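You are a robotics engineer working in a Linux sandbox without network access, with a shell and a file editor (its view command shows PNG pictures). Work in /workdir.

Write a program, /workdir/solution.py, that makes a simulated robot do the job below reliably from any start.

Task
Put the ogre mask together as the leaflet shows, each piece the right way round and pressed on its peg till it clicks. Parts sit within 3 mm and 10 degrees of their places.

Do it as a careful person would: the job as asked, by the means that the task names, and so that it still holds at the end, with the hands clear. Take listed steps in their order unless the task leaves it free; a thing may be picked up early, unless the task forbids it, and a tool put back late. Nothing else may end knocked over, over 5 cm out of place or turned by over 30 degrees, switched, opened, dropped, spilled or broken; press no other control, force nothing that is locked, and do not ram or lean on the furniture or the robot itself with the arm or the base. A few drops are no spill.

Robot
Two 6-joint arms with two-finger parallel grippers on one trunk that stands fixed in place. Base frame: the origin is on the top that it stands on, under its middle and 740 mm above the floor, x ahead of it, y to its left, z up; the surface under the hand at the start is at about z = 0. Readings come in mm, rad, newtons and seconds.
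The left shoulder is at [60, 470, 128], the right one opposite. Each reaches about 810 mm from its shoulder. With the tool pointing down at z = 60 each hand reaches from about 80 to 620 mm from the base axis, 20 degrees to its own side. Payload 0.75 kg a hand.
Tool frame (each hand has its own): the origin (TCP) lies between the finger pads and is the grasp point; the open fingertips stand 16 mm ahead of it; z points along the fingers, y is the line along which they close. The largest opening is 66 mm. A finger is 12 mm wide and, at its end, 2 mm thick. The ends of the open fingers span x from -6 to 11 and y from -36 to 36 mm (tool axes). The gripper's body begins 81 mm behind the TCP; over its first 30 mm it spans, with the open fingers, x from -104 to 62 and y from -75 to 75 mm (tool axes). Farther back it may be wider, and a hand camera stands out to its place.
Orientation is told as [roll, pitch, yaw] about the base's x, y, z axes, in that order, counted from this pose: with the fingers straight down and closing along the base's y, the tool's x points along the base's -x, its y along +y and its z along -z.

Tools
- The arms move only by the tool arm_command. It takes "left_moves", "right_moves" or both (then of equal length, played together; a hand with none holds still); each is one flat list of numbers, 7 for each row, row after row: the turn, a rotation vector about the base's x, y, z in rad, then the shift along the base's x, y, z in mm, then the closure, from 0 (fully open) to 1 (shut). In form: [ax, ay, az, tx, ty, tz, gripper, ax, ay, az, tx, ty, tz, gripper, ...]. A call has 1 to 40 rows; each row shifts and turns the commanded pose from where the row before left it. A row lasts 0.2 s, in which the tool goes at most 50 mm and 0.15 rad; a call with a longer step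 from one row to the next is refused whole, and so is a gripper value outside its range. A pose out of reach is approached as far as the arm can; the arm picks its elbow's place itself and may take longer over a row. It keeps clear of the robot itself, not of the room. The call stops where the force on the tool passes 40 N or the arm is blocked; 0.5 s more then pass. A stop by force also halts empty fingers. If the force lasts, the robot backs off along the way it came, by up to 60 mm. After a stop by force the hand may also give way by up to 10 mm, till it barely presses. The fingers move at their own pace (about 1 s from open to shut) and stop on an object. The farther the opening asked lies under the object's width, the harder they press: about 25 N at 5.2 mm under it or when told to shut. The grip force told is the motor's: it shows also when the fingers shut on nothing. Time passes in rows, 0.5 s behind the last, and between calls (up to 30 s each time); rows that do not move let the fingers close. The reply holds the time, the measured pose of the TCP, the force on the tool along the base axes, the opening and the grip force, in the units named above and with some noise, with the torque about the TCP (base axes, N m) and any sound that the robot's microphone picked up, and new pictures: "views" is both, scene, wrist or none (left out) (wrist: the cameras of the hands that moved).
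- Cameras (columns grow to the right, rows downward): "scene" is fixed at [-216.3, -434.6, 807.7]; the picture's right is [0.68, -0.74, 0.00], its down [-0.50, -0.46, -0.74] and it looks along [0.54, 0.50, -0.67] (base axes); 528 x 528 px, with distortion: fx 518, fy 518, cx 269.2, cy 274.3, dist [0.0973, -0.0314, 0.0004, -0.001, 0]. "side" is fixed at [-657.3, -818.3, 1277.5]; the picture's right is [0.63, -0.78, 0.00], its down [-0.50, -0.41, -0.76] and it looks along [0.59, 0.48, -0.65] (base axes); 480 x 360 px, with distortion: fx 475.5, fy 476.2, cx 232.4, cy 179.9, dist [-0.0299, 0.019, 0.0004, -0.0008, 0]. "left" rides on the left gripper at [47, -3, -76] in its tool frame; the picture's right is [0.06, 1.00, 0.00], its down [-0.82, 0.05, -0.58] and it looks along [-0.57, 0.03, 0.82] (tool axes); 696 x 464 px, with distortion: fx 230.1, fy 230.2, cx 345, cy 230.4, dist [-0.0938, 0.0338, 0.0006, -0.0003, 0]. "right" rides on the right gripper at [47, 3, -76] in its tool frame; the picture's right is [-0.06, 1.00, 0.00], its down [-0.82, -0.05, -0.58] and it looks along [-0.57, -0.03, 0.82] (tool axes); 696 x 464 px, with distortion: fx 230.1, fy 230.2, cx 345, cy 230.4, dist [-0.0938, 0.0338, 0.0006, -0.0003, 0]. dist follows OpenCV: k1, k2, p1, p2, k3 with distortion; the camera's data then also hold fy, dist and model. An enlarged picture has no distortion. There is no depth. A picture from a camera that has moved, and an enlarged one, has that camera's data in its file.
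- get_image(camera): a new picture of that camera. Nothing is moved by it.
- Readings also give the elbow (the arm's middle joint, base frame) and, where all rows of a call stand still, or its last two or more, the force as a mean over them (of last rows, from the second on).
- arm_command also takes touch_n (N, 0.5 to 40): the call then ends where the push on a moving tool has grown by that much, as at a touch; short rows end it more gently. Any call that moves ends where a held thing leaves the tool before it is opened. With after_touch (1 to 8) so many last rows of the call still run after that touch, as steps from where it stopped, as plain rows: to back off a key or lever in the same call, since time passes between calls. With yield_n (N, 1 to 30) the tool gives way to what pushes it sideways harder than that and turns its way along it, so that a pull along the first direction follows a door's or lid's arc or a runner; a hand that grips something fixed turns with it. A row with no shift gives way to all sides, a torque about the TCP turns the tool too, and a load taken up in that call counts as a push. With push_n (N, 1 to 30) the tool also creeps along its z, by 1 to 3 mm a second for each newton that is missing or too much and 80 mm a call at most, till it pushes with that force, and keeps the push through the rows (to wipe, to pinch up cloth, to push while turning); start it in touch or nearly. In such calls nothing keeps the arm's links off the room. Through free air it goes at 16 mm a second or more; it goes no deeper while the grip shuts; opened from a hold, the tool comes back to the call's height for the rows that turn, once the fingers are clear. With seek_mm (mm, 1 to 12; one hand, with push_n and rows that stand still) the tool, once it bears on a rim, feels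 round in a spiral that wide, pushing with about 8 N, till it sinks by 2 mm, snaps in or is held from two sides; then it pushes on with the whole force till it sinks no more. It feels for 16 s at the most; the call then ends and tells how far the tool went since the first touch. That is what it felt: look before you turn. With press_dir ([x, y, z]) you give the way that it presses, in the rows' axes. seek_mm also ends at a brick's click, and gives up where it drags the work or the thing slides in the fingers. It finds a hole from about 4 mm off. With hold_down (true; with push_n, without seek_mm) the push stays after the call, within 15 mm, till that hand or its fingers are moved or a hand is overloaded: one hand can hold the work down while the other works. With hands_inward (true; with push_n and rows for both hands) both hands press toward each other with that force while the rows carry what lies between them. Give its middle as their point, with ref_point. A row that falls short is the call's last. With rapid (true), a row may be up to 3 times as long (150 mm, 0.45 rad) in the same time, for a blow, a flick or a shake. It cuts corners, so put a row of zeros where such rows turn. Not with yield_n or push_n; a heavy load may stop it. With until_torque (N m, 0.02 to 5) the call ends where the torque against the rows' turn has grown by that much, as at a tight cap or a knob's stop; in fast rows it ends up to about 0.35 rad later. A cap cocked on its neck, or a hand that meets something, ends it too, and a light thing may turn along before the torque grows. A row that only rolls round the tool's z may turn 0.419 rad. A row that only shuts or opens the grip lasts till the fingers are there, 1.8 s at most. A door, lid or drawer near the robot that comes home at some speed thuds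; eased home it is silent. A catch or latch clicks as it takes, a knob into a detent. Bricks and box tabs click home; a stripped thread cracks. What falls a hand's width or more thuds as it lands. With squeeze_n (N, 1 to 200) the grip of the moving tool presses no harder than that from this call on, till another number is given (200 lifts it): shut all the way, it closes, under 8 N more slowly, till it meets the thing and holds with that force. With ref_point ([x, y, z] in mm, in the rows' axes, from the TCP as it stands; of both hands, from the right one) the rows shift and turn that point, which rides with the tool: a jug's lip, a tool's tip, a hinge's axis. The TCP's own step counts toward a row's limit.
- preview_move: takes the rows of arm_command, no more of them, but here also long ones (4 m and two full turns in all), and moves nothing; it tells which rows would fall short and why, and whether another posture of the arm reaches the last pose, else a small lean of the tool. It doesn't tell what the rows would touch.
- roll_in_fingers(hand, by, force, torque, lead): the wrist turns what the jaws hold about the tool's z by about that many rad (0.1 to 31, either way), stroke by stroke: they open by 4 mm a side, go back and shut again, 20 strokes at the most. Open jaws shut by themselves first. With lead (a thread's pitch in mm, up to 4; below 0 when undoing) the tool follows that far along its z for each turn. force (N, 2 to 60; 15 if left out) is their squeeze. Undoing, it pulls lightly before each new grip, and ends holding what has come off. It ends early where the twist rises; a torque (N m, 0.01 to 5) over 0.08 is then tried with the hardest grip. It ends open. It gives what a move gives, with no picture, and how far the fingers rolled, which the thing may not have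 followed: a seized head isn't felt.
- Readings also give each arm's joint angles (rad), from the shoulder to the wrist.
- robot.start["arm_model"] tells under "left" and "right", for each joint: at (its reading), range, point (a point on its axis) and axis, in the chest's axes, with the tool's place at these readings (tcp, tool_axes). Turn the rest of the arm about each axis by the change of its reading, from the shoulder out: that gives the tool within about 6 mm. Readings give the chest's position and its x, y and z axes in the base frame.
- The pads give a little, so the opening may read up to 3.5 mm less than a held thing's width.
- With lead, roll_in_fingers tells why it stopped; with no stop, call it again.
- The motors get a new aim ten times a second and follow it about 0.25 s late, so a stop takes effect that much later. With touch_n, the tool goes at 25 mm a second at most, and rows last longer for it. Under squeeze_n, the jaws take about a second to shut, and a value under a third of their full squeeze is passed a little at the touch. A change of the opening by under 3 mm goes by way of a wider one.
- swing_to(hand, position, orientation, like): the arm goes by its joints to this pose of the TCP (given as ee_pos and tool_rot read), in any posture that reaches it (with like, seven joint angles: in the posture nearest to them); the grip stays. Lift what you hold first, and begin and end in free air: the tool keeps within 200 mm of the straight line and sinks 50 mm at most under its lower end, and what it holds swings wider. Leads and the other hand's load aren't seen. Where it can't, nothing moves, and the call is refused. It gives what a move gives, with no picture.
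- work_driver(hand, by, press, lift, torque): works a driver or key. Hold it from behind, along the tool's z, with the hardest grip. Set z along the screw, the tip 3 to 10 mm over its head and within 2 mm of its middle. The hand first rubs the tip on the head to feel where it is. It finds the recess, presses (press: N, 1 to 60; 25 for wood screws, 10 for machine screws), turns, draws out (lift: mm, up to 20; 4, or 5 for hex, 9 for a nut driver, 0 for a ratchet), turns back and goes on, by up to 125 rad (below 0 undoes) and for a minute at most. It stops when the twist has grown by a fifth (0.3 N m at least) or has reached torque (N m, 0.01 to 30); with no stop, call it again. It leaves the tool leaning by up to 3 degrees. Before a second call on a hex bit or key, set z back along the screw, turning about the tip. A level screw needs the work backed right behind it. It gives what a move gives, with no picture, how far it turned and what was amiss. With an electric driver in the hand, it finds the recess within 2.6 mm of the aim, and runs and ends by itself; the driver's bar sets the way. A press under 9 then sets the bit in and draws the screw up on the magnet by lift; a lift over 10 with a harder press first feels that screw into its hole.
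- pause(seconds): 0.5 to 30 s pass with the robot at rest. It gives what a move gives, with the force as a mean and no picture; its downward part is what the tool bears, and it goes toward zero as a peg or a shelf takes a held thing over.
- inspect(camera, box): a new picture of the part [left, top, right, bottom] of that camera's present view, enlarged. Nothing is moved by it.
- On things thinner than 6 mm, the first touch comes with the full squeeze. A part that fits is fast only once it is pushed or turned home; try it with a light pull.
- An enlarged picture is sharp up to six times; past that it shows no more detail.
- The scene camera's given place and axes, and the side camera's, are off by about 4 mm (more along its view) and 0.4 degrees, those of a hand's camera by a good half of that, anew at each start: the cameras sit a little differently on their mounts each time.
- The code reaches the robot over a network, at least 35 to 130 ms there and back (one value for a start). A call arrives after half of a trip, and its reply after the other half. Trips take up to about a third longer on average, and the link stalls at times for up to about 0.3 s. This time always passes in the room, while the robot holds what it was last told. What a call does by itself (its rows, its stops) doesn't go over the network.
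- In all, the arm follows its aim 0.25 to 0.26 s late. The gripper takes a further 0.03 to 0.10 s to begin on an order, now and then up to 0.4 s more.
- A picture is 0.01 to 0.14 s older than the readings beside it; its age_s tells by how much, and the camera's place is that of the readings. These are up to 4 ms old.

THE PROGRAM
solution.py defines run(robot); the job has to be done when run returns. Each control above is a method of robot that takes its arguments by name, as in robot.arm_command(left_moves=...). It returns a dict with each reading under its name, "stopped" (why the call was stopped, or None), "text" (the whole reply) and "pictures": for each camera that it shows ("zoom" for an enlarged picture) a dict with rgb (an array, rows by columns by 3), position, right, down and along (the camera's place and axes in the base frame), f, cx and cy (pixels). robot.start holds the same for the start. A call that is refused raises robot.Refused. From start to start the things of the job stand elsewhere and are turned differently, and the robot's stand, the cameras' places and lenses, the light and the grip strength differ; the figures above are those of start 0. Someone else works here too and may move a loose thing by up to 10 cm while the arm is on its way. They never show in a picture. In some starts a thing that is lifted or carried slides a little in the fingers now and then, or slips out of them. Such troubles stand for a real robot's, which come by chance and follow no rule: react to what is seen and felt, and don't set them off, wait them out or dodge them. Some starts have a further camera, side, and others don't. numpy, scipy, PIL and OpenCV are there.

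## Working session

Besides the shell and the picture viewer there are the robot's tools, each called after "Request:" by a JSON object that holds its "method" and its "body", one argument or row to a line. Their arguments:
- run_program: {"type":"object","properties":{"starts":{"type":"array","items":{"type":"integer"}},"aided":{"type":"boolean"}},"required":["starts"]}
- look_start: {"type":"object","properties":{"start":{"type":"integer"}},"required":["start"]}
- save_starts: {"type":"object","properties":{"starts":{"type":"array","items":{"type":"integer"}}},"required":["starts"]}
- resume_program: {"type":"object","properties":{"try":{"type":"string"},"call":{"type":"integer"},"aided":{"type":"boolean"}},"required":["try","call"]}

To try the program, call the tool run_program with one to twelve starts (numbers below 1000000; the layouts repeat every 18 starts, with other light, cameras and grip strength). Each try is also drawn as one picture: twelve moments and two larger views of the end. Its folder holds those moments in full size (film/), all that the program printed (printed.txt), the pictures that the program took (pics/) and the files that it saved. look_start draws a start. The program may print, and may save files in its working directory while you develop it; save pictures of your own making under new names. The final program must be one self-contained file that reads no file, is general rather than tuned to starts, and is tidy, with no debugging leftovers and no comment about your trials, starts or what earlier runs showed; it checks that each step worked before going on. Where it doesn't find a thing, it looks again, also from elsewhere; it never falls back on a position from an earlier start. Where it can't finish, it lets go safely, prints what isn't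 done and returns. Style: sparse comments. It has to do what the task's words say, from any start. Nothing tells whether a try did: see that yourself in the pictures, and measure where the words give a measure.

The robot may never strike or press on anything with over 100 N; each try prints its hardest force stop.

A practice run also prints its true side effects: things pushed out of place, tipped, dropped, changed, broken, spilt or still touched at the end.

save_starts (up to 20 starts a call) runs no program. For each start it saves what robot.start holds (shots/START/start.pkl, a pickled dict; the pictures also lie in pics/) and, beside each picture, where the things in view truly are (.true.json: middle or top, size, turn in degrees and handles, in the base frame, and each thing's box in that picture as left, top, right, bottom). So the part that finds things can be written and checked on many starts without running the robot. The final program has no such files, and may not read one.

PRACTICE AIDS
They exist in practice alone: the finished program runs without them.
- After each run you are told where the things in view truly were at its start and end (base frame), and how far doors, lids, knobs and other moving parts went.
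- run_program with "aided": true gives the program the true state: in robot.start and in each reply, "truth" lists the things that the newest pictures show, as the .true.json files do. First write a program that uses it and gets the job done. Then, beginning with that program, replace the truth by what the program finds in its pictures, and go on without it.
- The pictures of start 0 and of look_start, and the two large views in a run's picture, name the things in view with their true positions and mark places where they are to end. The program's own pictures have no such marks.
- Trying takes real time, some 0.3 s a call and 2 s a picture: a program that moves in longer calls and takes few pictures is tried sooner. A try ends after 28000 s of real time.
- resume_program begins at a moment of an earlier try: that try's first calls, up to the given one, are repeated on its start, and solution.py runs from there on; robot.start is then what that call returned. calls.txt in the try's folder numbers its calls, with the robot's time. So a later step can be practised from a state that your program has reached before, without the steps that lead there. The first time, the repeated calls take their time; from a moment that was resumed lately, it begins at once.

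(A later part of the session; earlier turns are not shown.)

```bash
cd /workdir && cat src/d_vision.py src/e_arm.py
```

```text
# ---------------------------------------------------------------- vision

class View:
    """One picture; `read` is its camera's pose by the arm's readings."""

    def __init__(self, picture):
        self.rgb = np.asarray(picture['rgb'], np.float32)
        self.f, self.fy = picture['f'], picture.get('fy', picture['f'])
        self.centre = np.array([picture['cx'], picture['cy']])
        self.dist = picture.get('dist', np.zeros(5))
        axes = np.array([picture['right'], picture['down'], picture['along']]).T
        self.read = pose(picture['position'], Rotation.from_matrix(axes).as_rotvec())
        self.size = np.array(self.rgb.shape[1::-1])
        self.blurs = {}

    def blurred(self, pixels):
        level = round(3 * np.log2(max(pixels, 0.4)))
        if level not in self.blurs:
            self.blurs[level] = cv2.GaussianBlur(self.rgb, (0, 0), 2 ** (level / 3))
        return self.blurs[level]

    def pixel(self, points):
        """Where points given in the camera's frame show."""
        xy = np.clip(points[..., :2] / np.maximum(points[..., 2:], 1e-3), -3, 3)
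        x, y = xy[..., 0], xy[..., 1]
        r2 = x * x + y * y
        k1, k2, p1, p2 = self.dist[:4]
        gain = 1 + k1 * r2 + k2 * r2 * r2
        u = x * gain + 2 * p1 * x * y + p2 * (r2 + 2 * x * x)
        v = y * gain + p1 * (r2 + 2 * y * y) + 2 * p2 * x * y
        return np.stack([u * self.f, v * self.fy], -1) + self.centre

    def shows(self, uv, margin=1):
        return ((uv >= margin) & (uv <= self.size - 1 - margin)).all(-1)

    def blank(self):
        return np.zeros(self.rgb.shape[:2], np.uint8)

    def cover(self, image, points):
        """Marks the convex hull of points given in the camera's frame."""
        points = points[points[:, 2] > 5]
        if len(points) > 2:
            fill(image, cv2.convexHull(self.pixel(points).astype(np.float32))[:, 0], 255)

    def cover_piece(self, image, model, place):
        rings = self.pixel(carry(place, model.rings()))
        for ring in [rings[0] + (rings[1] - rings[0]) * t for t in np.linspace(0, 1, 8)] + list(rings[2:]):
            fill(image, ring, 255)

    def rectify(self, plane, xs, ys):
        """The picture on a grid of a plane whose pose in the camera's frame is given."""
        x, y = np.meshgrid(xs, ys)
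        uv = self.pixel(carry(plane, np.dstack([x, y, 0 * x])))
        return lookup(self.rgb, uv), uv


def silhouette(model, view, place):
    """The points of a body that bound its image, and the ways outward from them."""
    rings = model.rings()
    eye = inv(place)[:3, 3]
    tangent = np.c_[model.outward[:, ::-1] * (-1, 1), np.zeros(len(model.rim))]
    outward = unit(np.cross(tangent, eye - rings[1]))
    points = rings[np.argmax((rings * outward).sum(-1), 0), np.arange(len(model.rim))]
    body = view.blank()
    view.cover_piece(body, model, place)
    free = lookup(body, view.pixel(carry(place, points + 1.0 * outward))[None])[0] < 128
    return points[free], outward[free]


def scan(view, place, lines, hidden, step):
    """The picture's colours along lines of the model, and which lines are in full view."""
    seen = carry(place, lines)
    uv = view.pixel(seen)
    core = uv[:, lines.shape[1] // 2 - 4:lines.shape[1] // 2 + 5]
    clear = view.shows(core).all(1) & (lookup(hidden, core).max(1) == 0)
    blur = 0.6 * step * view.f / max(np.median(seen[..., 2]), 20)
    return lookup(view.blurred(blur), np.clip(uv, 0, view.size - 1)), clear


def peak(score, curve, quality):
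    """Where along each line the score is best, refined on `curve`, and the quality there."""
    reach = score.shape[1] // 2
    best = (score * (1 - 0.3 * np.linspace(-1, 1, 2 * reach + 1) ** 2)).argmax(1)
    rows, inner = np.arange(len(score)), np.clip(best, 1, 2 * reach - 1)
    a, b, c = (curve[rows, inner + i] for i in (-1, 0, 1))
    shift = inner - reach + np.clip(0.5 * (a - c) / np.minimum(a - 2 * b + c, -1e-6), -1, 1)
    return shift, np.where(best == inner, np.clip(quality[rows, best], 0, 1), 0)


def find_marks(model, view, place, hidden, step, reach):
    """Looks for the painted edges along their normals. Gives the model's points, their
    normals, how far along these they were seen, and how well they matched."""
    offsets = np.arange(-5 - reach, 6 + reach)[:, None] * step
    xy = model.edges[:, None, :2] + offsets[reach:-reach] * model.edges[:, None, 2:]
    wanted = model.paint(xy, 0.8 * step)
    wanted -= wanted.mean(1, keepdims=True)
    contrast = norm(wanted.reshape(len(wanted), -1))
    core = model.surface(xy)
    normals = (core[:, 7] - core[:, 3]) / (4 * step)
    normals[:, 2] = np.clip(normals[:, 2], -1, 1)
    values, clear = scan(view, place, core[:, 5, None] + offsets * normals[:, None], hidden, step)
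    windows = np.lib.stride_tricks.sliding_window_view(values, 11, 1)
    windows = windows - windows.mean(-1, keepdims=True)
    product = np.einsum('nscw,nwc->ns', windows, wanted) / (contrast[:, None] + 1)
    match = product / np.sqrt((windows ** 2).sum((-1, -2)) + 150)
    shift, quality = peak(product * abs(match), product, (match - 0.45) / 0.3)
    return np.c_[core[:, 5], normals, shift * step, quality][clear & (contrast > 25)]


def find_outline(model, view, place, hidden, step, reach):
    """The same for the silhouette, which is where the body's hue ends."""
    points, outward = silhouette(model, view, place)
    offsets = np.arange(-3 - reach, 4 + reach)[:, None] * step
    values, clear = scan(view, place, points[:, None] + offsets * outward[:, None], hidden, step)
    hue = tone(values, 0.85)
    own = tone(model.colour, 0.85)
    inner = hue[clear, :reach + 2].reshape(-1, 3)
    inner = inner[norm(inner - own) < 0.3]
    if len(inner) > 10:
        own = np.median(inner, 0)
    windows = np.lib.stride_tricks.sliding_window_view(norm(hue - own), 7, 1)
    inside, outside = windows[..., :3] @ (0.25, 0.35, 0.4), windows[..., 4:] @ (0.4, 0.35, 0.25)
    clean = (outside - inside) / (outside + inside + 0.06)
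    shift, quality = peak((outside - inside) * abs(clean), outside - inside, (clean - 0.1) / 0.2)
    return np.c_[points, outward, shift * step, quality][clear]


def find_fingers(width, view, place, hidden, step, reach):
    """The same for the edges of the open fingers, which are darker than the table."""
    points, outward = [], []
    for side in (1, -1):
        corners = np.array([(-7.5, 10.4, 15), (-4.9, 2, 0), (-4.9, 0, 0), (4.9, 0, 0), (7.5, 0, 15)])
        corners = (corners + (0, width / 2, 0)) * (1, side, 1)
        for a, b in zip(corners, corners[1:]):
            along = a + (b - a) * np.linspace(0.15, 0.85, int(norm(b - a)))[:, None]
            points.append(along)
            outward.append(unit(np.cross(b - a, inv(place)[:3, 3] - along)) * side)
    points, outward = np.vstack(points), np.vstack(outward)
    offsets = np.arange(-2 - reach, 3 + reach)[:, None] * step
    values, clear = scan(view, place, points[:, None] + offsets * outward[:, None], hidden, step)
    windows = np.lib.stride_tricks.sliding_window_view(values[..., 0], 5, 1)
    rise = windows @ (-1, -1, 0, 1, 1)
    clean = rise / (windows.sum(-1) + 20)
    shift, quality = peak(rise * abs(clean), rise, (clean - 0.1) / 0.1)
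    return np.c_[points, outward, shift * step, quality][clear]


def find_edges(model, view, group, seat, hidden, step, reach):
    """Edge points in the group's frame, the planes through the camera in which they
    were seen, and their quality. A number for a model means the fingers, opened so far."""
    place = group @ seat
    if isinstance(model, Model):
        ways = [find_marks] * bool(model.marks) + [find_outline] * (model is not MASK)
    else:
        ways = [find_fingers]
    found = np.vstack([way(model, view, place, hidden, step, reach) for way in ways])
    points, normals = found[:, :3], found[:, 3:6]
    seen = carry(place, points + found[:, 6:7] * normals)
    up = (0, 0, 1) if isinstance(model, Model) else inv(place)[:3, 3] - points
    planes = unit(np.cross(seen, np.cross(normals, up) @ place[:3, :3].T))
    return np.c_[carry(seat, points), planes, found[:, 7]]


class Fit:
    """A model's pose in the camera's frame (`place`), the share of its visible edges
    that agree with it, and how firmly the picture fixes it (`firmness`, 6 x 6)."""

    def __init__(self, place, share=0.0, count=0, firmness=None):
        self.place, self.share, self.count = place, share, count
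        self.firmness = np.zeros((6, 6)) if firmness is None else firmness


def fit_bodies(bodies, view, guess, slack, steps):
    """Refines the pose of a rigid group of (model, its pose in the group, hidden pixels).
    `slack` is how far the guess may be off along and about the group's axes."""
    stiffness = np.diag(1 / np.array(slack, float) ** 2)
    place = guess
    for step, reach in steps:
        found = np.vstack([find_edges(model, view, place, seat, hidden, step, reach) for model, seat, hidden in bodies])
        if len(found) < 8:
            return Fit(guess)
        points, planes, quality = found[:, :3], found[:, 3:6], found[:, 6]
        for tolerance in np.array([4, 3, 2, 1.5, 1, 1]) * step:
            across = planes @ place[:3, :3]
            error = (carry(place, points) * planes).sum(1)
            slope = np.hstack([across, np.cross(points, across)])
            weight = quality / (1 + (error / tolerance) ** 2) ** 2 / (3 * step) ** 2
            firmness = slope.T @ (slope * weight[:, None])
            pull = slope.T @ (weight * error) + stiffness @ twist(inv(guess) @ place)
            change = -np.linalg.solve(firmness + stiffness, pull)
            place = place @ pose(change[:3], change[3:])
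    agree = quality * (abs(error) < 1.5 * step)
    return Fit(place, agree.mean(), agree.sum(), firmness)


def fit_model(model, view, guess, hidden, slack, steps):
    return fit_bodies([(model, np.eye(4), hidden)], view, guess, slack, steps)


class Plan:
    """A picture laid flat on a level plane, in colours scaled to those of the models.
    `eye` is the camera's pose; `box` is (x0, x1, y0, y1); `cell` is the grid's step."""

    def __init__(self, view, eye, hidden, box, z, cell):
        self.eye, self.z, self.cell = eye, z, cell
        self.corner = np.array([box[0], box[2]], float)
        xs, ys = np.arange(box[0], box[1], cell / 2), np.arange(box[2], box[3], cell / 2)
        rgb, uv = view.rectify(inv(eye) @ flat(-cell / 4, -cell / 4, z), xs, ys)
        size = len(xs) // 2, len(ys) // 2
        shrink = lambda image: cv2.resize(image[:2 * size[1], :2 * size[0]], size, interpolation=cv2.INTER_AREA)
        self.known = shrink((view.shows(uv) & (lookup(hidden, uv) == 0)).astype(np.float32)) > 0.99
        rgb = shrink(rgb) + 1
        ratio = np.log(rgb / wood_colour(view, hidden))
        light = ratio.mean(-1)
        wood = (self.known & (norm(ratio - light[..., None]) < 0.13) & (abs(light) < 0.7)).astype(np.float32)
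        spread = lambda image: cv2.GaussianBlur(image, (0, 0), 20 / cell)
        local = np.exp(spread(ratio * wood[..., None]) / (spread(wood) + 0.01)[..., None])
        self.rgb = (np.exp(ratio) / local * WOOD).astype(np.float32)
        self.excess = np.where(self.known[..., None], tone(self.rgb) - tone(WOOD), 0).astype(np.float32)

    def picture_of(self, model, at, yaw):
        """How a model standing at `at` would differ from the bare table, and its outskirts."""
        n = int((model.radius + 12) / self.cell)
        grid = np.dstack(np.meshgrid(*[np.arange(-n, n + 1.0) * self.cell] * 2))
        lean = (at - self.eye[:2, 3]) / (self.eye[2, 3] - self.z)
        back = flat(0, 0, 0, yaw)[:2, :2]
        image = np.zeros(grid.shape[:2] + (3,), np.float32) + tone(WOOD)
        if model is MASK:
            return tone(MASK.paint(grid @ back, 1.0) + 0.0) - tone(WOOD), norm(grid) < model.radius + 5
        body = np.zeros(grid.shape[:2], bool)
        for z in np.linspace(0, (model.wall + model.top) / 2, 5):
            xy = (grid - lean * (z - self.z)) @ back
            inside = lookup(model.depth, model.texel(xy)) > 0
            image[inside] = tone(0.7 * np.array(model.colour))
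            body |= inside
        image[inside] = tone(model.paint(xy, 0.5 * self.cell))[inside]
        outskirts = cv2.distanceTransform(np.uint8(~body), cv2.DIST_L2, 3) * self.cell < 6
        return cv2.GaussianBlur(image, (0, 0), 0.6) - tone(WOOD), outskirts

    def match(self, model, at, reach, yaws):
        """The best (score, x, y, yaw) near `at`; the score is the share of the picture explained."""
        n = int((model.radius + 12) / self.cell)
        k = int(reach / self.cell)
        centre = np.round((at - self.corner) / self.cell)
        patch = cv2.warpAffine(self.excess, np.c_[np.eye(2), n + k - centre], (2 * (n + k) + 1,) * 2)
        power = (patch ** 2).sum(-1)

        def trial(yaw):
            image, outskirts = self.picture_of(model, at, yaw)
            image = np.float32(image * outskirts[..., None])
            shared = cv2.matchTemplate(patch, image, cv2.TM_CCORR)
            own = (image ** 2).sum()
            there = cv2.matchTemplate(power, np.float32(outskirts), cv2.TM_CCORR)
            gain = np.clip(shared / own, 0.6, 1.3)
            _, score, _, spot = cv2.minMaxLoc((2 * gain * shared - gain ** 2 * own) / np.maximum(there, 0.3 * own))
            return (score, *(self.corner + (centre + spot - k) * self.cell), yaw)

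        best = max(map(trial, yaws))
        if len(yaws) > 1:
            best = max(best, *(trial(best[3] + (yaws[1] - yaws[0]) * part) for part in (-0.35, 0.35)))
        return best

    def blobs(self):
        """The (middle, reach, colours) of each small thing that stands out from the table."""
        stands_out = cv2.GaussianBlur(norm(self.excess), (0, 0), 2.5 / self.cell) > 0.15
        count, labels, stats, middles = cv2.connectedComponentsWithStats(np.uint8(stands_out))
        return [(self.corner + middles[i] * self.cell, stats[i, 2:4].max() * self.cell / 2, self.excess[labels == i])
                for i in range(1, count) if 200 < stats[i, 4] * self.cell ** 2 < 11000]

    def identify(self, middle, reach, colours):
        """The (score, x, y, yaw, name) of the pieces that a blob may be, the best first."""
        def likeness(name):
            own = tone(PIECES[name].colour) - tone(WOOD)
            return np.exp(-((colours - own) ** 2).sum(-1) / (0.5 * own @ own)).sum()

        found = []
        for name in {'eye', *sorted(PIECES, key=likeness)[-2:]}:
            model = PIECES[name]
            for turn in np.arange(0, model.period - 0.1, np.pi) if model.period else [0]:
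                yaws = turn + np.arange(12 if model.period else 1) * np.pi / 12
                found.append((*self.match(model, middle, max(14, reach - 10), yaws), name))
        return sorted(found, reverse=True)


def tone(rgb, discount=0.6):
    """Colour on a scale in which shade counts for less than hue."""
    value = np.log(np.asarray(rgb, np.float32) + 50 * (1.1 - discount))
    return value - discount * value.mean(-1, keepdims=True)


def wood_colour(view, hidden):
    """The table's colour: the commonest tan in the picture."""
    rgb = view.rgb[::4, ::4][hidden[::4, ::4] == 0] + 1
    warmth, tint = np.log(rgb[:, 0] / rgb[:, 2]), np.log(rgb[:, 1] ** 2 / rgb[:, 0] / rgb[:, 2])
    tan = rgb[(warmth > 0.2) & (warmth < 1) & (tint > 0.07) & (tint < 0.5) & (rgb[:, 1] > 55)]
    return np.median(tan, 0) if len(tan) > 50 else np.array(WOOD, float)


def finger_cover(view, grip, width):
    """The pixels that the fingers may hide; `grip` is the grip's pose in the camera's frame."""
    hidden = view.blank()
    for side in (1, -1):
        for section in ([(-5.4, 5.4, 0, 2.3), (-14, 14, 50, 33)], [(-12, 30, 42, 90), (-12, 30, 72, 90)]):
            corners = [(x, side * (width / 2 + y), z) for x0, x1, z, thick in section
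                       for x in (x0, x1) for y in (-0.3, thick)]
            view.cover(hidden, carry(grip, corners))
    return hidden




def peg_cover(view, mask):
    """The pixels behind the pegs; `mask` is the mask's pose in the camera's frame."""
    hidden = view.blank()
    for peg, foot in [(peg, oblong(0, 0, 7.1, 3.5)) for peg in FLAT_PEGS] + [(EYE_PEG, oval(0, 0, 5.2, n=12))]:
        solid = np.vstack([np.c_[foot * size, np.full(len(foot), z)] for size, z in ((1, 0), (0.8, PEG_HEIGHT))])
        for side in (1, -1):
            view.cover(hidden, carry(mask, (solid + peg) * (side, 1, 1)))
    return hidden


def widen(image, pixels):
    return cv2.dilate(image, np.ones((2 * pixels + 1,) * 2, np.uint8))


# ---------------------------------------------------------------- arms

GRIP = pose((2.4, 0, 16), (0, np.pi, 0))
JOINTS = [0, 1, 3, 4, 5, 6]
PLAY = np.array([0.002, 0.011, 0.006, 0.001, 0.0015, 0.0015])
SAG = np.array([0, -0.013, -0.007, 0, -0.002, 0])


class Chain:
    """An arm's kinematics. Poses are those of the grip: its origin lies between the
    fingertips, its z points up the fingers and they close along its y."""

    def __init__(self, start, side):
        model = start['arm_model'][side]
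        chest = pose(start['chest position'])
        self.home = np.array(model['at'])[JOINTS]
        self.limits = np.array(model['range'])[JOINTS]
        self.limits[4, 0] = 0.3  # nearer to straight, the wrist may flip over
        self.points = carry(chest, model['point'])[JOINTS]
        self.axes = unit(np.array(model['axis'])[JOINTS])
        axes = Rotation.from_matrix(np.transpose(model['tool_axes']))
        self.rest = chest @ pose(model['tcp'], axes.as_rotvec()) @ GRIP

    def links(self, q):
        """The grip's pose, and a point on each joint's axis with its direction."""
        m, points, axes = np.eye(4), [], []
        for point, axis, angle in zip(self.points, self.axes, q - self.home):
            points.append(carry(m, point))
            axes.append(m[:3, :3] @ axis)
            step = pose(turn=axis * angle)
            step[:3, 3] = point - step[:3, :3] @ point
            m = m @ step
        return m @ self.rest, np.array(points), np.array(axes)

    def place(self, q):
        return self.links(q)[0]

    def refine(self, q, target, rounds=20):
        """The joint angles near q that give the pose, and whether they do."""
        scale = np.array([1, 1, 1, 200, 200, 200.0])
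        for _ in range(rounds):
            place, points, axes = self.links(q)
            error = gap(place, target) * scale
            if norm(error) < 0.01:
                break
            slope = np.hstack([np.cross(axes, place[:3, 3] - points), axes]) * scale
            step = np.linalg.solve(slope @ slope.T + 20 * np.eye(6), slope @ error)
            q = q + step / max(1, abs(step).max() / 0.5)
        return q, norm(error) < 0.3

    def solve(self, target):
        """The joint angles for a pose, elbow up; None if it is out of comfortable reach."""
        wrist = carry(target, (0, 0, 216))
        if norm(wrist - self.points[1]) > 597:
            return None
        q = np.array([self.home[0], 0.1, 1.3, 0, 1.7, 0])
        bearing = lambda point: np.arctan2(*(point - self.points[0])[1::-1])
        q[0] += self.axes[0, 2] * wrap(bearing(wrist) - bearing(self.points[4]))
        place, _, axes = self.links(q)
        q[5] = wrap(yaw_of(target) - yaw_of(place)) * np.sign(axes[5, 2])
        q, found = self.refine(q, target)
        q[5] = wrap(q[5])
        inside = (q > self.limits[:, 0] + 0.08).all() and (q < self.limits[:, 1] - 0.08).all()
        return q if found and inside else None


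def read_grip(reply, side):
    turn = Rotation.from_euler('xyz', reply[side + '_tool_rot']) * Rotation.from_rotvec((0, np.pi, 0))
    return pose(reply[side + '_ee_pos'], turn.as_rotvec()) @ GRIP


class Drive(Chain):
    """Moves an arm by its readings. A joint comes to rest short of its `aim` by its
    sag and by the play that friction leaves it, so both are added to every command."""

    def __init__(self, robot, side):
        super().__init__(robot.start, side)
        self.robot, self.side = robot, side
        self.closure, self.sag, self.clicks = 0.0, SAG.copy(), 0
        self.note(robot.start)
        self.aim = self.q + SAG

    def note(self, reply):
        self.q = self.refine(np.array(reply[self.side + '_joint angles'])[JOINTS], read_grip(reply, self.side), 3)[0]
        self.width = reply[self.side + '_grip_width']
        self.load = reply[self.side + '_ft_force'][2]
        self.clicks += any(word in str(reply.get('heard')) for word in ('snap', 'click'))

    def send(self, aims):
        """Commands one row for each set of angles."""
        for first in range(0, len(aims), 40):
            poses = [self.place(q) @ inv(GRIP) for q in [self.aim, *aims[first:first + 40]]]
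            rows = [gap(a, b) for a, b in zip(poses, poses[1:])]
            moves = [float(v) for row in rows for v in (*row[3:], *row[:3], self.closure)]
            reply = self.robot.arm_command(**{self.side + '_moves': moves})
            self.note(reply)
            if reply['stopped'] or 'out of reach' in reply['text']:
                self.aim, self.sag = self.q, SAG.copy()
                raise Setback(reply['stopped'] or 'the arm fell short')
            self.aim = aims[first:first + 40][-1]

    def line(self, goal, pace):
        """The angles along a straight line to the goal, eased at both ends."""
        first, last = self.place(self.q), self.place(goal)
        spin = wrap(yaw_of(last) - yaw_of(first))
        by_joints = (goal - self.q) @ self.links((self.q + goal) / 2)[2][:, 2]
        spin += 2 * np.pi * round((by_joints - spin) / (2 * np.pi))
        lean = lean_of(last) - lean_of(first)
        shift = last[:3, 3] - first[:3, 3]
        count = int(np.ceil(1.5 * max(norm(shift) / pace, (abs(spin) + norm(lean)) / 0.13, 0.1)))
        t = np.linspace(0, 1, count + 1)[1:]
        path = [self.q]
        for s in t * t * (3 - 2 * t):
            m = pose(first[:3, 3] + s * shift, lean_of(first) + s * lean) @ flat(0, 0, 0, yaw_of(first) + s * spin)
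            path.append(self.refine(path[-1], m)[0])

    def follow(self, aims, slack, trust):
        """Sends the aims, and learns the sag of the joints that moved."""
        before = self.q
        self.send([*aims, aims[-1]])
        self.sag += trust * (abs(self.q - before) > 0.002) * (self.aim - self.q - slack - self.sag)

    def drive(self, goal, pace=40):
        path = self.line(goal, pace)
        slack = self.aim - self.q - self.sag
        for change in np.diff(path, axis=0):
            slack = np.clip(slack + change, -PLAY, PLAY)
        leads = np.linspace(self.aim - self.q, self.sag + slack, len(path))
        self.follow((path + leads)[1:], slack, 0.5)

    def step(self, change, rows=1):
        """A short move of the joints. One that stuck last time is led further."""
        slack, way = self.aim - self.q - self.sag, np.sign(change)
        slack = np.where(way, way * np.maximum(way * slack, PLAY), np.clip(slack, -PLAY - 0.002, PLAY + 0.002))
        aims = np.linspace(self.q, self.q + change, rows + 1)[1:] + self.sag + slack
        self.follow(aims, way * PLAY, 0.4 * abs(way))
```

```bash
cd /workdir && cat src/f_belief.py src/g_hand.py
```

```text
class Belief:
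    """A Kalman filter over the arms' errors and the places of the things."""

    def __init__(self):
        self.x, self.cov = np.zeros(0), np.zeros((0, 0))

    def add(self, values, spread):
        self.x = np.r_[self.x, values]
        self.cov = block_diag(self.cov, np.diag(np.square(spread)))
        return np.arange(len(self.x) - len(values), len(self.x))

    def loosen(self, slots, spread, keep=1.0):
        self.x[slots] *= keep
        self.cov[slots] *= keep
        self.cov[:, slots] *= keep
        self.cov[slots, slots] += np.square(spread)

    def linear(self, function, slots):
        """A function of the state: its value and its slope."""
        value = function(self.x)
        slope = np.zeros((len(value), len(self.x)))
        for slot in slots:
            x = self.x.copy()
            x[slot] += 1e-4
            slope[:, slot] = (function(x) - value) / 1e-4
        return value, slope

    def update(self, misfit, slots, firmness, doubt):
        """Draws `misfit` toward zero, unless it is too large to believe. `doubt` is the
        covariance of what the measurement's own firmness leaves out."""
        eye, before = np.eye(len(doubt)), self.x
        for _ in range(2):
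            value, slope = self.linear(misfit, slots)
            value = value + slope @ (before - self.x)
            weight = np.linalg.solve(eye + firmness @ (doubt + slope @ self.cov @ slope.T), firmness)
            gain = self.cov @ slope.T @ weight
            self.x = before - gain @ value
        if value @ weight @ value > 36:
            self.x = before
            return False
        self.cov = self.cov - gain @ slope @ self.cov
        self.cov = (self.cov + self.cov.T) / 2
        return True


class Thing:
    """Something that lies level, at a place that the belief holds."""

    def __init__(self, belief, name, place, spread):
        self.belief, self.name, self.z = belief, name, place[2, 3]
        self.model = PIECES.get(name, MASK)
        self.slots = belief.add([*place[:2, 3], yaw_of(place)], [spread, spread, spread / 60])

    def place(self, x=None):
        x, y, yaw = (self.belief.x if x is None else x)[self.slots]
        return flat(x, y, self.z, yaw)

    def unsettle(self, spread):
        self.belief.loosen(self.slots, [spread, spread, spread / 100])

    def learn(self, arm, fit):
        """Takes in a fit. One that disagrees with the belief means that the thing has moved."""
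        ray = np.r_[inv(fit.place)[:3, 3], 0, 0, 0]
        if self.model is MASK:
            doubt = np.diag(np.square([0.3, 0.3, 0.4, 0.003, 0.003, 0.0015])) + np.outer(ray, ray) * 0.002 ** 2
        else:
            doubt = np.diag(np.square([0.5, 0.5, 1, 0.05, 0.05, 0.02])) + np.outer(ray, ray) * 0.015 ** 2
        misfit = lambda x: twist(inv(arm.eye(x) @ fit.place) @ self.place(x))
        for _ in range(2):
            if self.belief.update(misfit, np.r_[arm.slots, self.slots], fit.firmness, doubt):
                return True
            self.unsettle(60)
        return False


JOINT_ERROR = np.radians([1, 0.7, 0.7, 3.5, 3.5, 3])
BASE_ERROR = np.array([8.0, 8.0, 2.0])
MOUNT_ERROR = np.array([1.5, 1.5, 1.5, 0.004, 0.004, 0.004])
LOCAL_ERROR = np.array([0.8, 0.8, 0.8, 0.003, 0.003, 0.003])
STIFFNESS = np.array([200, 500, 420, 40, 70, 20]) * 1000.0
FINGER_SHAPE = np.array([(0, y * side, z) for side in (1, -1) for y, z in ((25, 5), (55, 50))], float)
HAND_SHAPE = np.array([(x, y * side, z) for z in (95, 128) for side in (1, -1) for x, y in (
    (22, 75), (-22, 75), (0, 45), (-62, 22), (-35, 22), (60, 22), (106, 15))], float)
HOVER = 60


def clearance(points):
    """How far points are from the robot's pole and bases, the leaflet and the room's sides."""
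    x, y, z = np.moveaxis(points, -1, 0)
    pole = np.hypot(x + 0.35 * np.maximum(z - 70, 0), y) - np.interp(z, [35, 100], [47, 24])
    bases = np.maximum(np.hypot(x - 60, abs(y) - 470) - np.interp(z, [25, 60], [115, 70]), z - 190)
    leaflet = np.max([0.88 * (505 + 0.16 * y + 0.53 * z - x), y - 105, z - 275], 0)
    sides = np.minimum(770 - x, np.maximum(200 - x, 555 - y))
    return np.min([pole, bases, leaflet, sides], 0)


class Arm(Drive):
    """An arm whose true pose is estimated. Its errors are offsets of the joints and of its
    base, the seat of its camera, and a small rest that changes as it moves."""

    def __init__(self, robot, side, belief):
        self.belief = belief
        self.slots = belief.add(np.zeros(21), np.r_[JOINT_ERROR, BASE_ERROR, MOUNT_ERROR, LOCAL_ERROR])
        self.q = np.zeros(6)
        super().__init__(robot, side)
        self.lens = View(robot.start['pictures'][side])
        self.mount = inv(self.place(self.q)) @ self.lens.read
        self.knows_fingers = self.parked = False
        self.held, self.hold = None, np.eye(4)

    def note(self, reply):
        before = self.q
        super().note(reply)
        keep = np.exp(-norm(self.q - before) / 0.6 - 0.01)
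        self.belief.loosen(self.slots[15:], LOCAL_ERROR * np.sqrt(1 - keep ** 2), keep)

    def errors(self, x=None):
        return (self.belief.x if x is None else x)[self.slots]

    def grip(self, x=None):
        e = self.errors(x)
        m = self.place(self.q + e[:6])
        return pose(m[:3, 3] + e[6:9] + e[15:18], e[18:]) @ pose(-m[:3, 3]) @ m

    def camera(self, x=None):
        """The camera's pose in the grip's frame."""
        e = self.errors(x)
        return self.mount @ pose(e[9:12], e[12:15])

    def eye(self, x=None):
        return self.grip(x) @ self.camera(x)

    def angles(self, target):
        """The readings at which the grip would truly be at a pose, or None."""
        e = self.errors()
        q = self.solve(pose(target[:3, 3] - e[6:9] - e[15:18], -e[18:]) @ pose(-target[:3, 3]) @ target)
        return None if q is None else q - e[:6]

    def effort(self, target, rise=HOVER + 12):
        """How awkward a pose is; infinite if the arm can't take it and rise from it."""
        if self.angles(lifted(target, rise)) is None:
            return np.inf
        q = self.angles(target)
        if q is None:
            return np.inf
        shape = np.vstack([FINGER_SHAPE, HAND_SHAPE])
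        room = min(clearance(carry(target, shape)).min(), clearance(carry(self.place(q), shape)).min() + 5,
                   carry(target, HAND_SHAPE)[:, 2].min() - 25)
        if room < 0:
            return np.inf
        roll = abs(q[5])
        return 0.3 * roll + 4 * max(0, roll - 2.6) + 3 * norm(lean_of(target)) + (max(0, 30 - room) / 12) ** 2

    def go(self, target, pace=40):
        q = self.angles(target)
        check(q is not None, 'a place is out of reach')
        self.drive(q, pace)

    def rise(self, target, height):
        """The angles for a pose that is raised to a height, or as far toward it as the arm reaches."""
        for lift in np.linspace(max(0, height - target[2, 3]), 0, 8):
            q = self.angles(lifted(target, lift))
            if q is not None:
                return q
        return None

    def in_the_open(self, q):
        """The angles that bring the hand far enough from the pole and the leaflet to turn."""
        m = start = self.place(q)
        for _ in range(8):
            if clearance(carry(m, (0, 0, 100))) > 125:
                break
            m = pose(np.r_[20 * unit((300, 100) - m[:2, 3]), 0]) @ m
        if m is start:
            return q
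        moved, found = self.refine(q, m)
        return np.r_[moved[:5], q[5]] if found else q

    def travel(self, target, height):
        """Goes up, across with the fingertips at least at that height, and down to a pose."""
        self.parked = False
        goal, up = self.angles(target), self.rise(self.grip(), height)
        check(goal is not None, 'a place is out of reach')
        up = self.q if up is None or abs(up[5] - self.q[5]) > 1 else up
        over = self.rise(target, height)
        route = [up, over]
        if abs(over[5] - up[5]) > 0.6:
            route = [up, self.in_the_open(up), self.in_the_open(over), over]
        for q in route + [goal]:
            if abs(q - self.q).max() > 0.015:
                self.drive(q, 30 if self.held else 45)

    def slope(self, point):
        """How a point of the room that rides with the grip shifts and turns with each joint."""
        _, points, axes = self.links(self.q + self.errors()[:6])
        return np.hstack([np.cross(axes, point - points), axes])

    def correct(self, error, point, fine):
        """Takes out a small error at a point. The stickier joints stay still where they can,
        at the price of a slight lean."""
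        weights = np.array([1, 1, 1, 15, 15, 60])
        slope, free = self.slope(point) * weights, np.ones(6, bool)
        least = {1: 0.04 if fine else 0.01, 0: 0.015 if fine else 0.005, 2: 0.002, 3: 0.0012, 4: 0.0012, 5: 0.005}
        change = np.linalg.solve(slope.T, error * weights)
        for joint, limit in least.items():
            if abs(change[joint]) < limit:
                free[joint], change[joint] = False, 0
                change[free] = np.linalg.lstsq(slope[free].T, error * weights, rcond=None)[0]
        self.step(change, 1 + int(max(norm(error[:3]) / 5, norm(error[3:]) / 0.08)))

    def descend(self, target, within, level=1.0):
        """Comes down in short steps till the grip, or what it holds, is at a pose or touches
        something. Gives the height that is left."""
        free = self.load
        for _ in range(30):
            now = self.grip() @ self.hold
            error = gap(now, target)
            height, off = -error[2], norm(error[:2])
            if abs(height) < level and off < within and abs(error[5]) < 0.015 * max(1, within):
                break
            if abs(height) < level or (height > 0 and off > 2 * within + 0.4 * height):
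                error[2] = 0
            elif height > 3:
                error[2] = -max(0.6 * height, 3)
            self.correct(error, now[:3, 3], abs(height) < 8)
            sunk = now[2, 3] - (self.grip() @ self.hold)[2, 3]
            if error[2] < 0 and sunk > -0.7 * error[2]:
                free = self.load
            elif error[2] < 0 and self.load > free + 8:
                self.relax()
                return height - sunk
            within *= 1.02
        return height

    def bear_down(self, force):
        """Adds about so many newtons straight down at the grip, or at what it holds."""
        aim = self.aim - force * self.slope((self.grip() @ self.hold)[:3, 3])[:, 2] / STIFFNESS
        self.send([aim, aim])

    def relax(self):
        self.step(np.zeros(6))

    def set_width(self, width):
        closure = float(np.clip(1 - width / 66, 0, 1))
        if abs(closure - self.closure) > 0.01:
            self.closure = closure
            self.send([self.aim])

    def let_go(self, width):
        self.held, self.hold = None, np.eye(4)
        self.set_width(width)

    def picture(self, points=None, margin=0):
        """A picture, enlarged to these points of the room if some are given."""
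        if points is None:
            view = View(self.robot.get_image(camera=self.side)['pictures'][self.side])
        else:
            seen = carry(inv(self.eye()), points)
            uv = np.clip(self.lens.pixel(seen), 0, self.lens.size)
            low, high = uv.min(0), uv.max(0)
            half = (high - low) / 2 + margin * self.lens.f / max(seen[:, 2].mean(), 30)
            half = self.lens.size / 2 * np.clip((2 * half / self.lens.size).max(), 1 / 6, 1)
            centre = np.clip((low + high) / 2, half, self.lens.size - half)
            box = [int(v) for v in np.r_[centre - half, centre + half]]
            view = View(self.robot.inspect(camera=self.side, box=box)['pictures']['zoom'])
        self.q = self.refine(self.q, view.read @ inv(self.mount), 3)[0]
        return view

    def cover(self, view):
        """The pixels that the fingers and what they hold may hide."""
        hidden = finger_cover(view, inv(self.camera()), self.width)
        if self.held:
            view.cover_piece(hidden, PIECES[self.held], inv(self.camera()) @ self.hold)
        return widen(hidden, 2)

    def find_fingers(self):
        """Learns the camera's seat from the open fingertips."""
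        view = self.picture(carry(self.grip(), [(0, -48, 10), (0, 48, 10)]))
        fit = fit_model(self.width, view, inv(self.camera()), view.blank(), [4, 4, 4, 1e-3, 1e-3, 1e-3],
                        [(1.2, 5), (0.6, 4), (0.3, 3)])
        self.knows_fingers = fit.share > 0.7 and self.belief.update(
            lambda x: (self.camera(x) @ fit.place)[:3, 3], self.slots, fit.firmness[:3, :3], 0.04 * np.eye(3))

    def see_held(self, view=None):
        """Finds how the piece sits in the fingers; it may have slid or swung."""
        check(self.width > 6, 'the piece is not in the fingers')
        model = PIECES[self.held]
        view = view or self.picture(carry(self.grip() @ self.hold, model.corners()), 8)
        hidden = finger_cover(view, inv(self.camera()), self.width)

        def trial(slide):
            fit = fit_bodies([(model, slide @ self.hold, hidden)], view, inv(self.camera()),
                             [3, 1, 1.5, 0.01, 0.05, 0.05], [(0.8, 5), (0.5, 4), (0.3, 3)])
            return fit.share, self.camera() @ fit.place @ slide @ self.hold

        share, hold = trial(np.eye(4))
        if share < 0.62:
            slides = [pose((x, 0, z), (0, swing, 0)) for x in (-8, -4, 0, 4, 8) for z in (-3, 0)
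                      for swing in (-0.25, 0, 0.25)]
            share, hold = max(map(trial, slides), key=lambda result: result[0])
        check(share > 0.45, 'the piece sits oddly in the fingers')
        self.hold = hold
```

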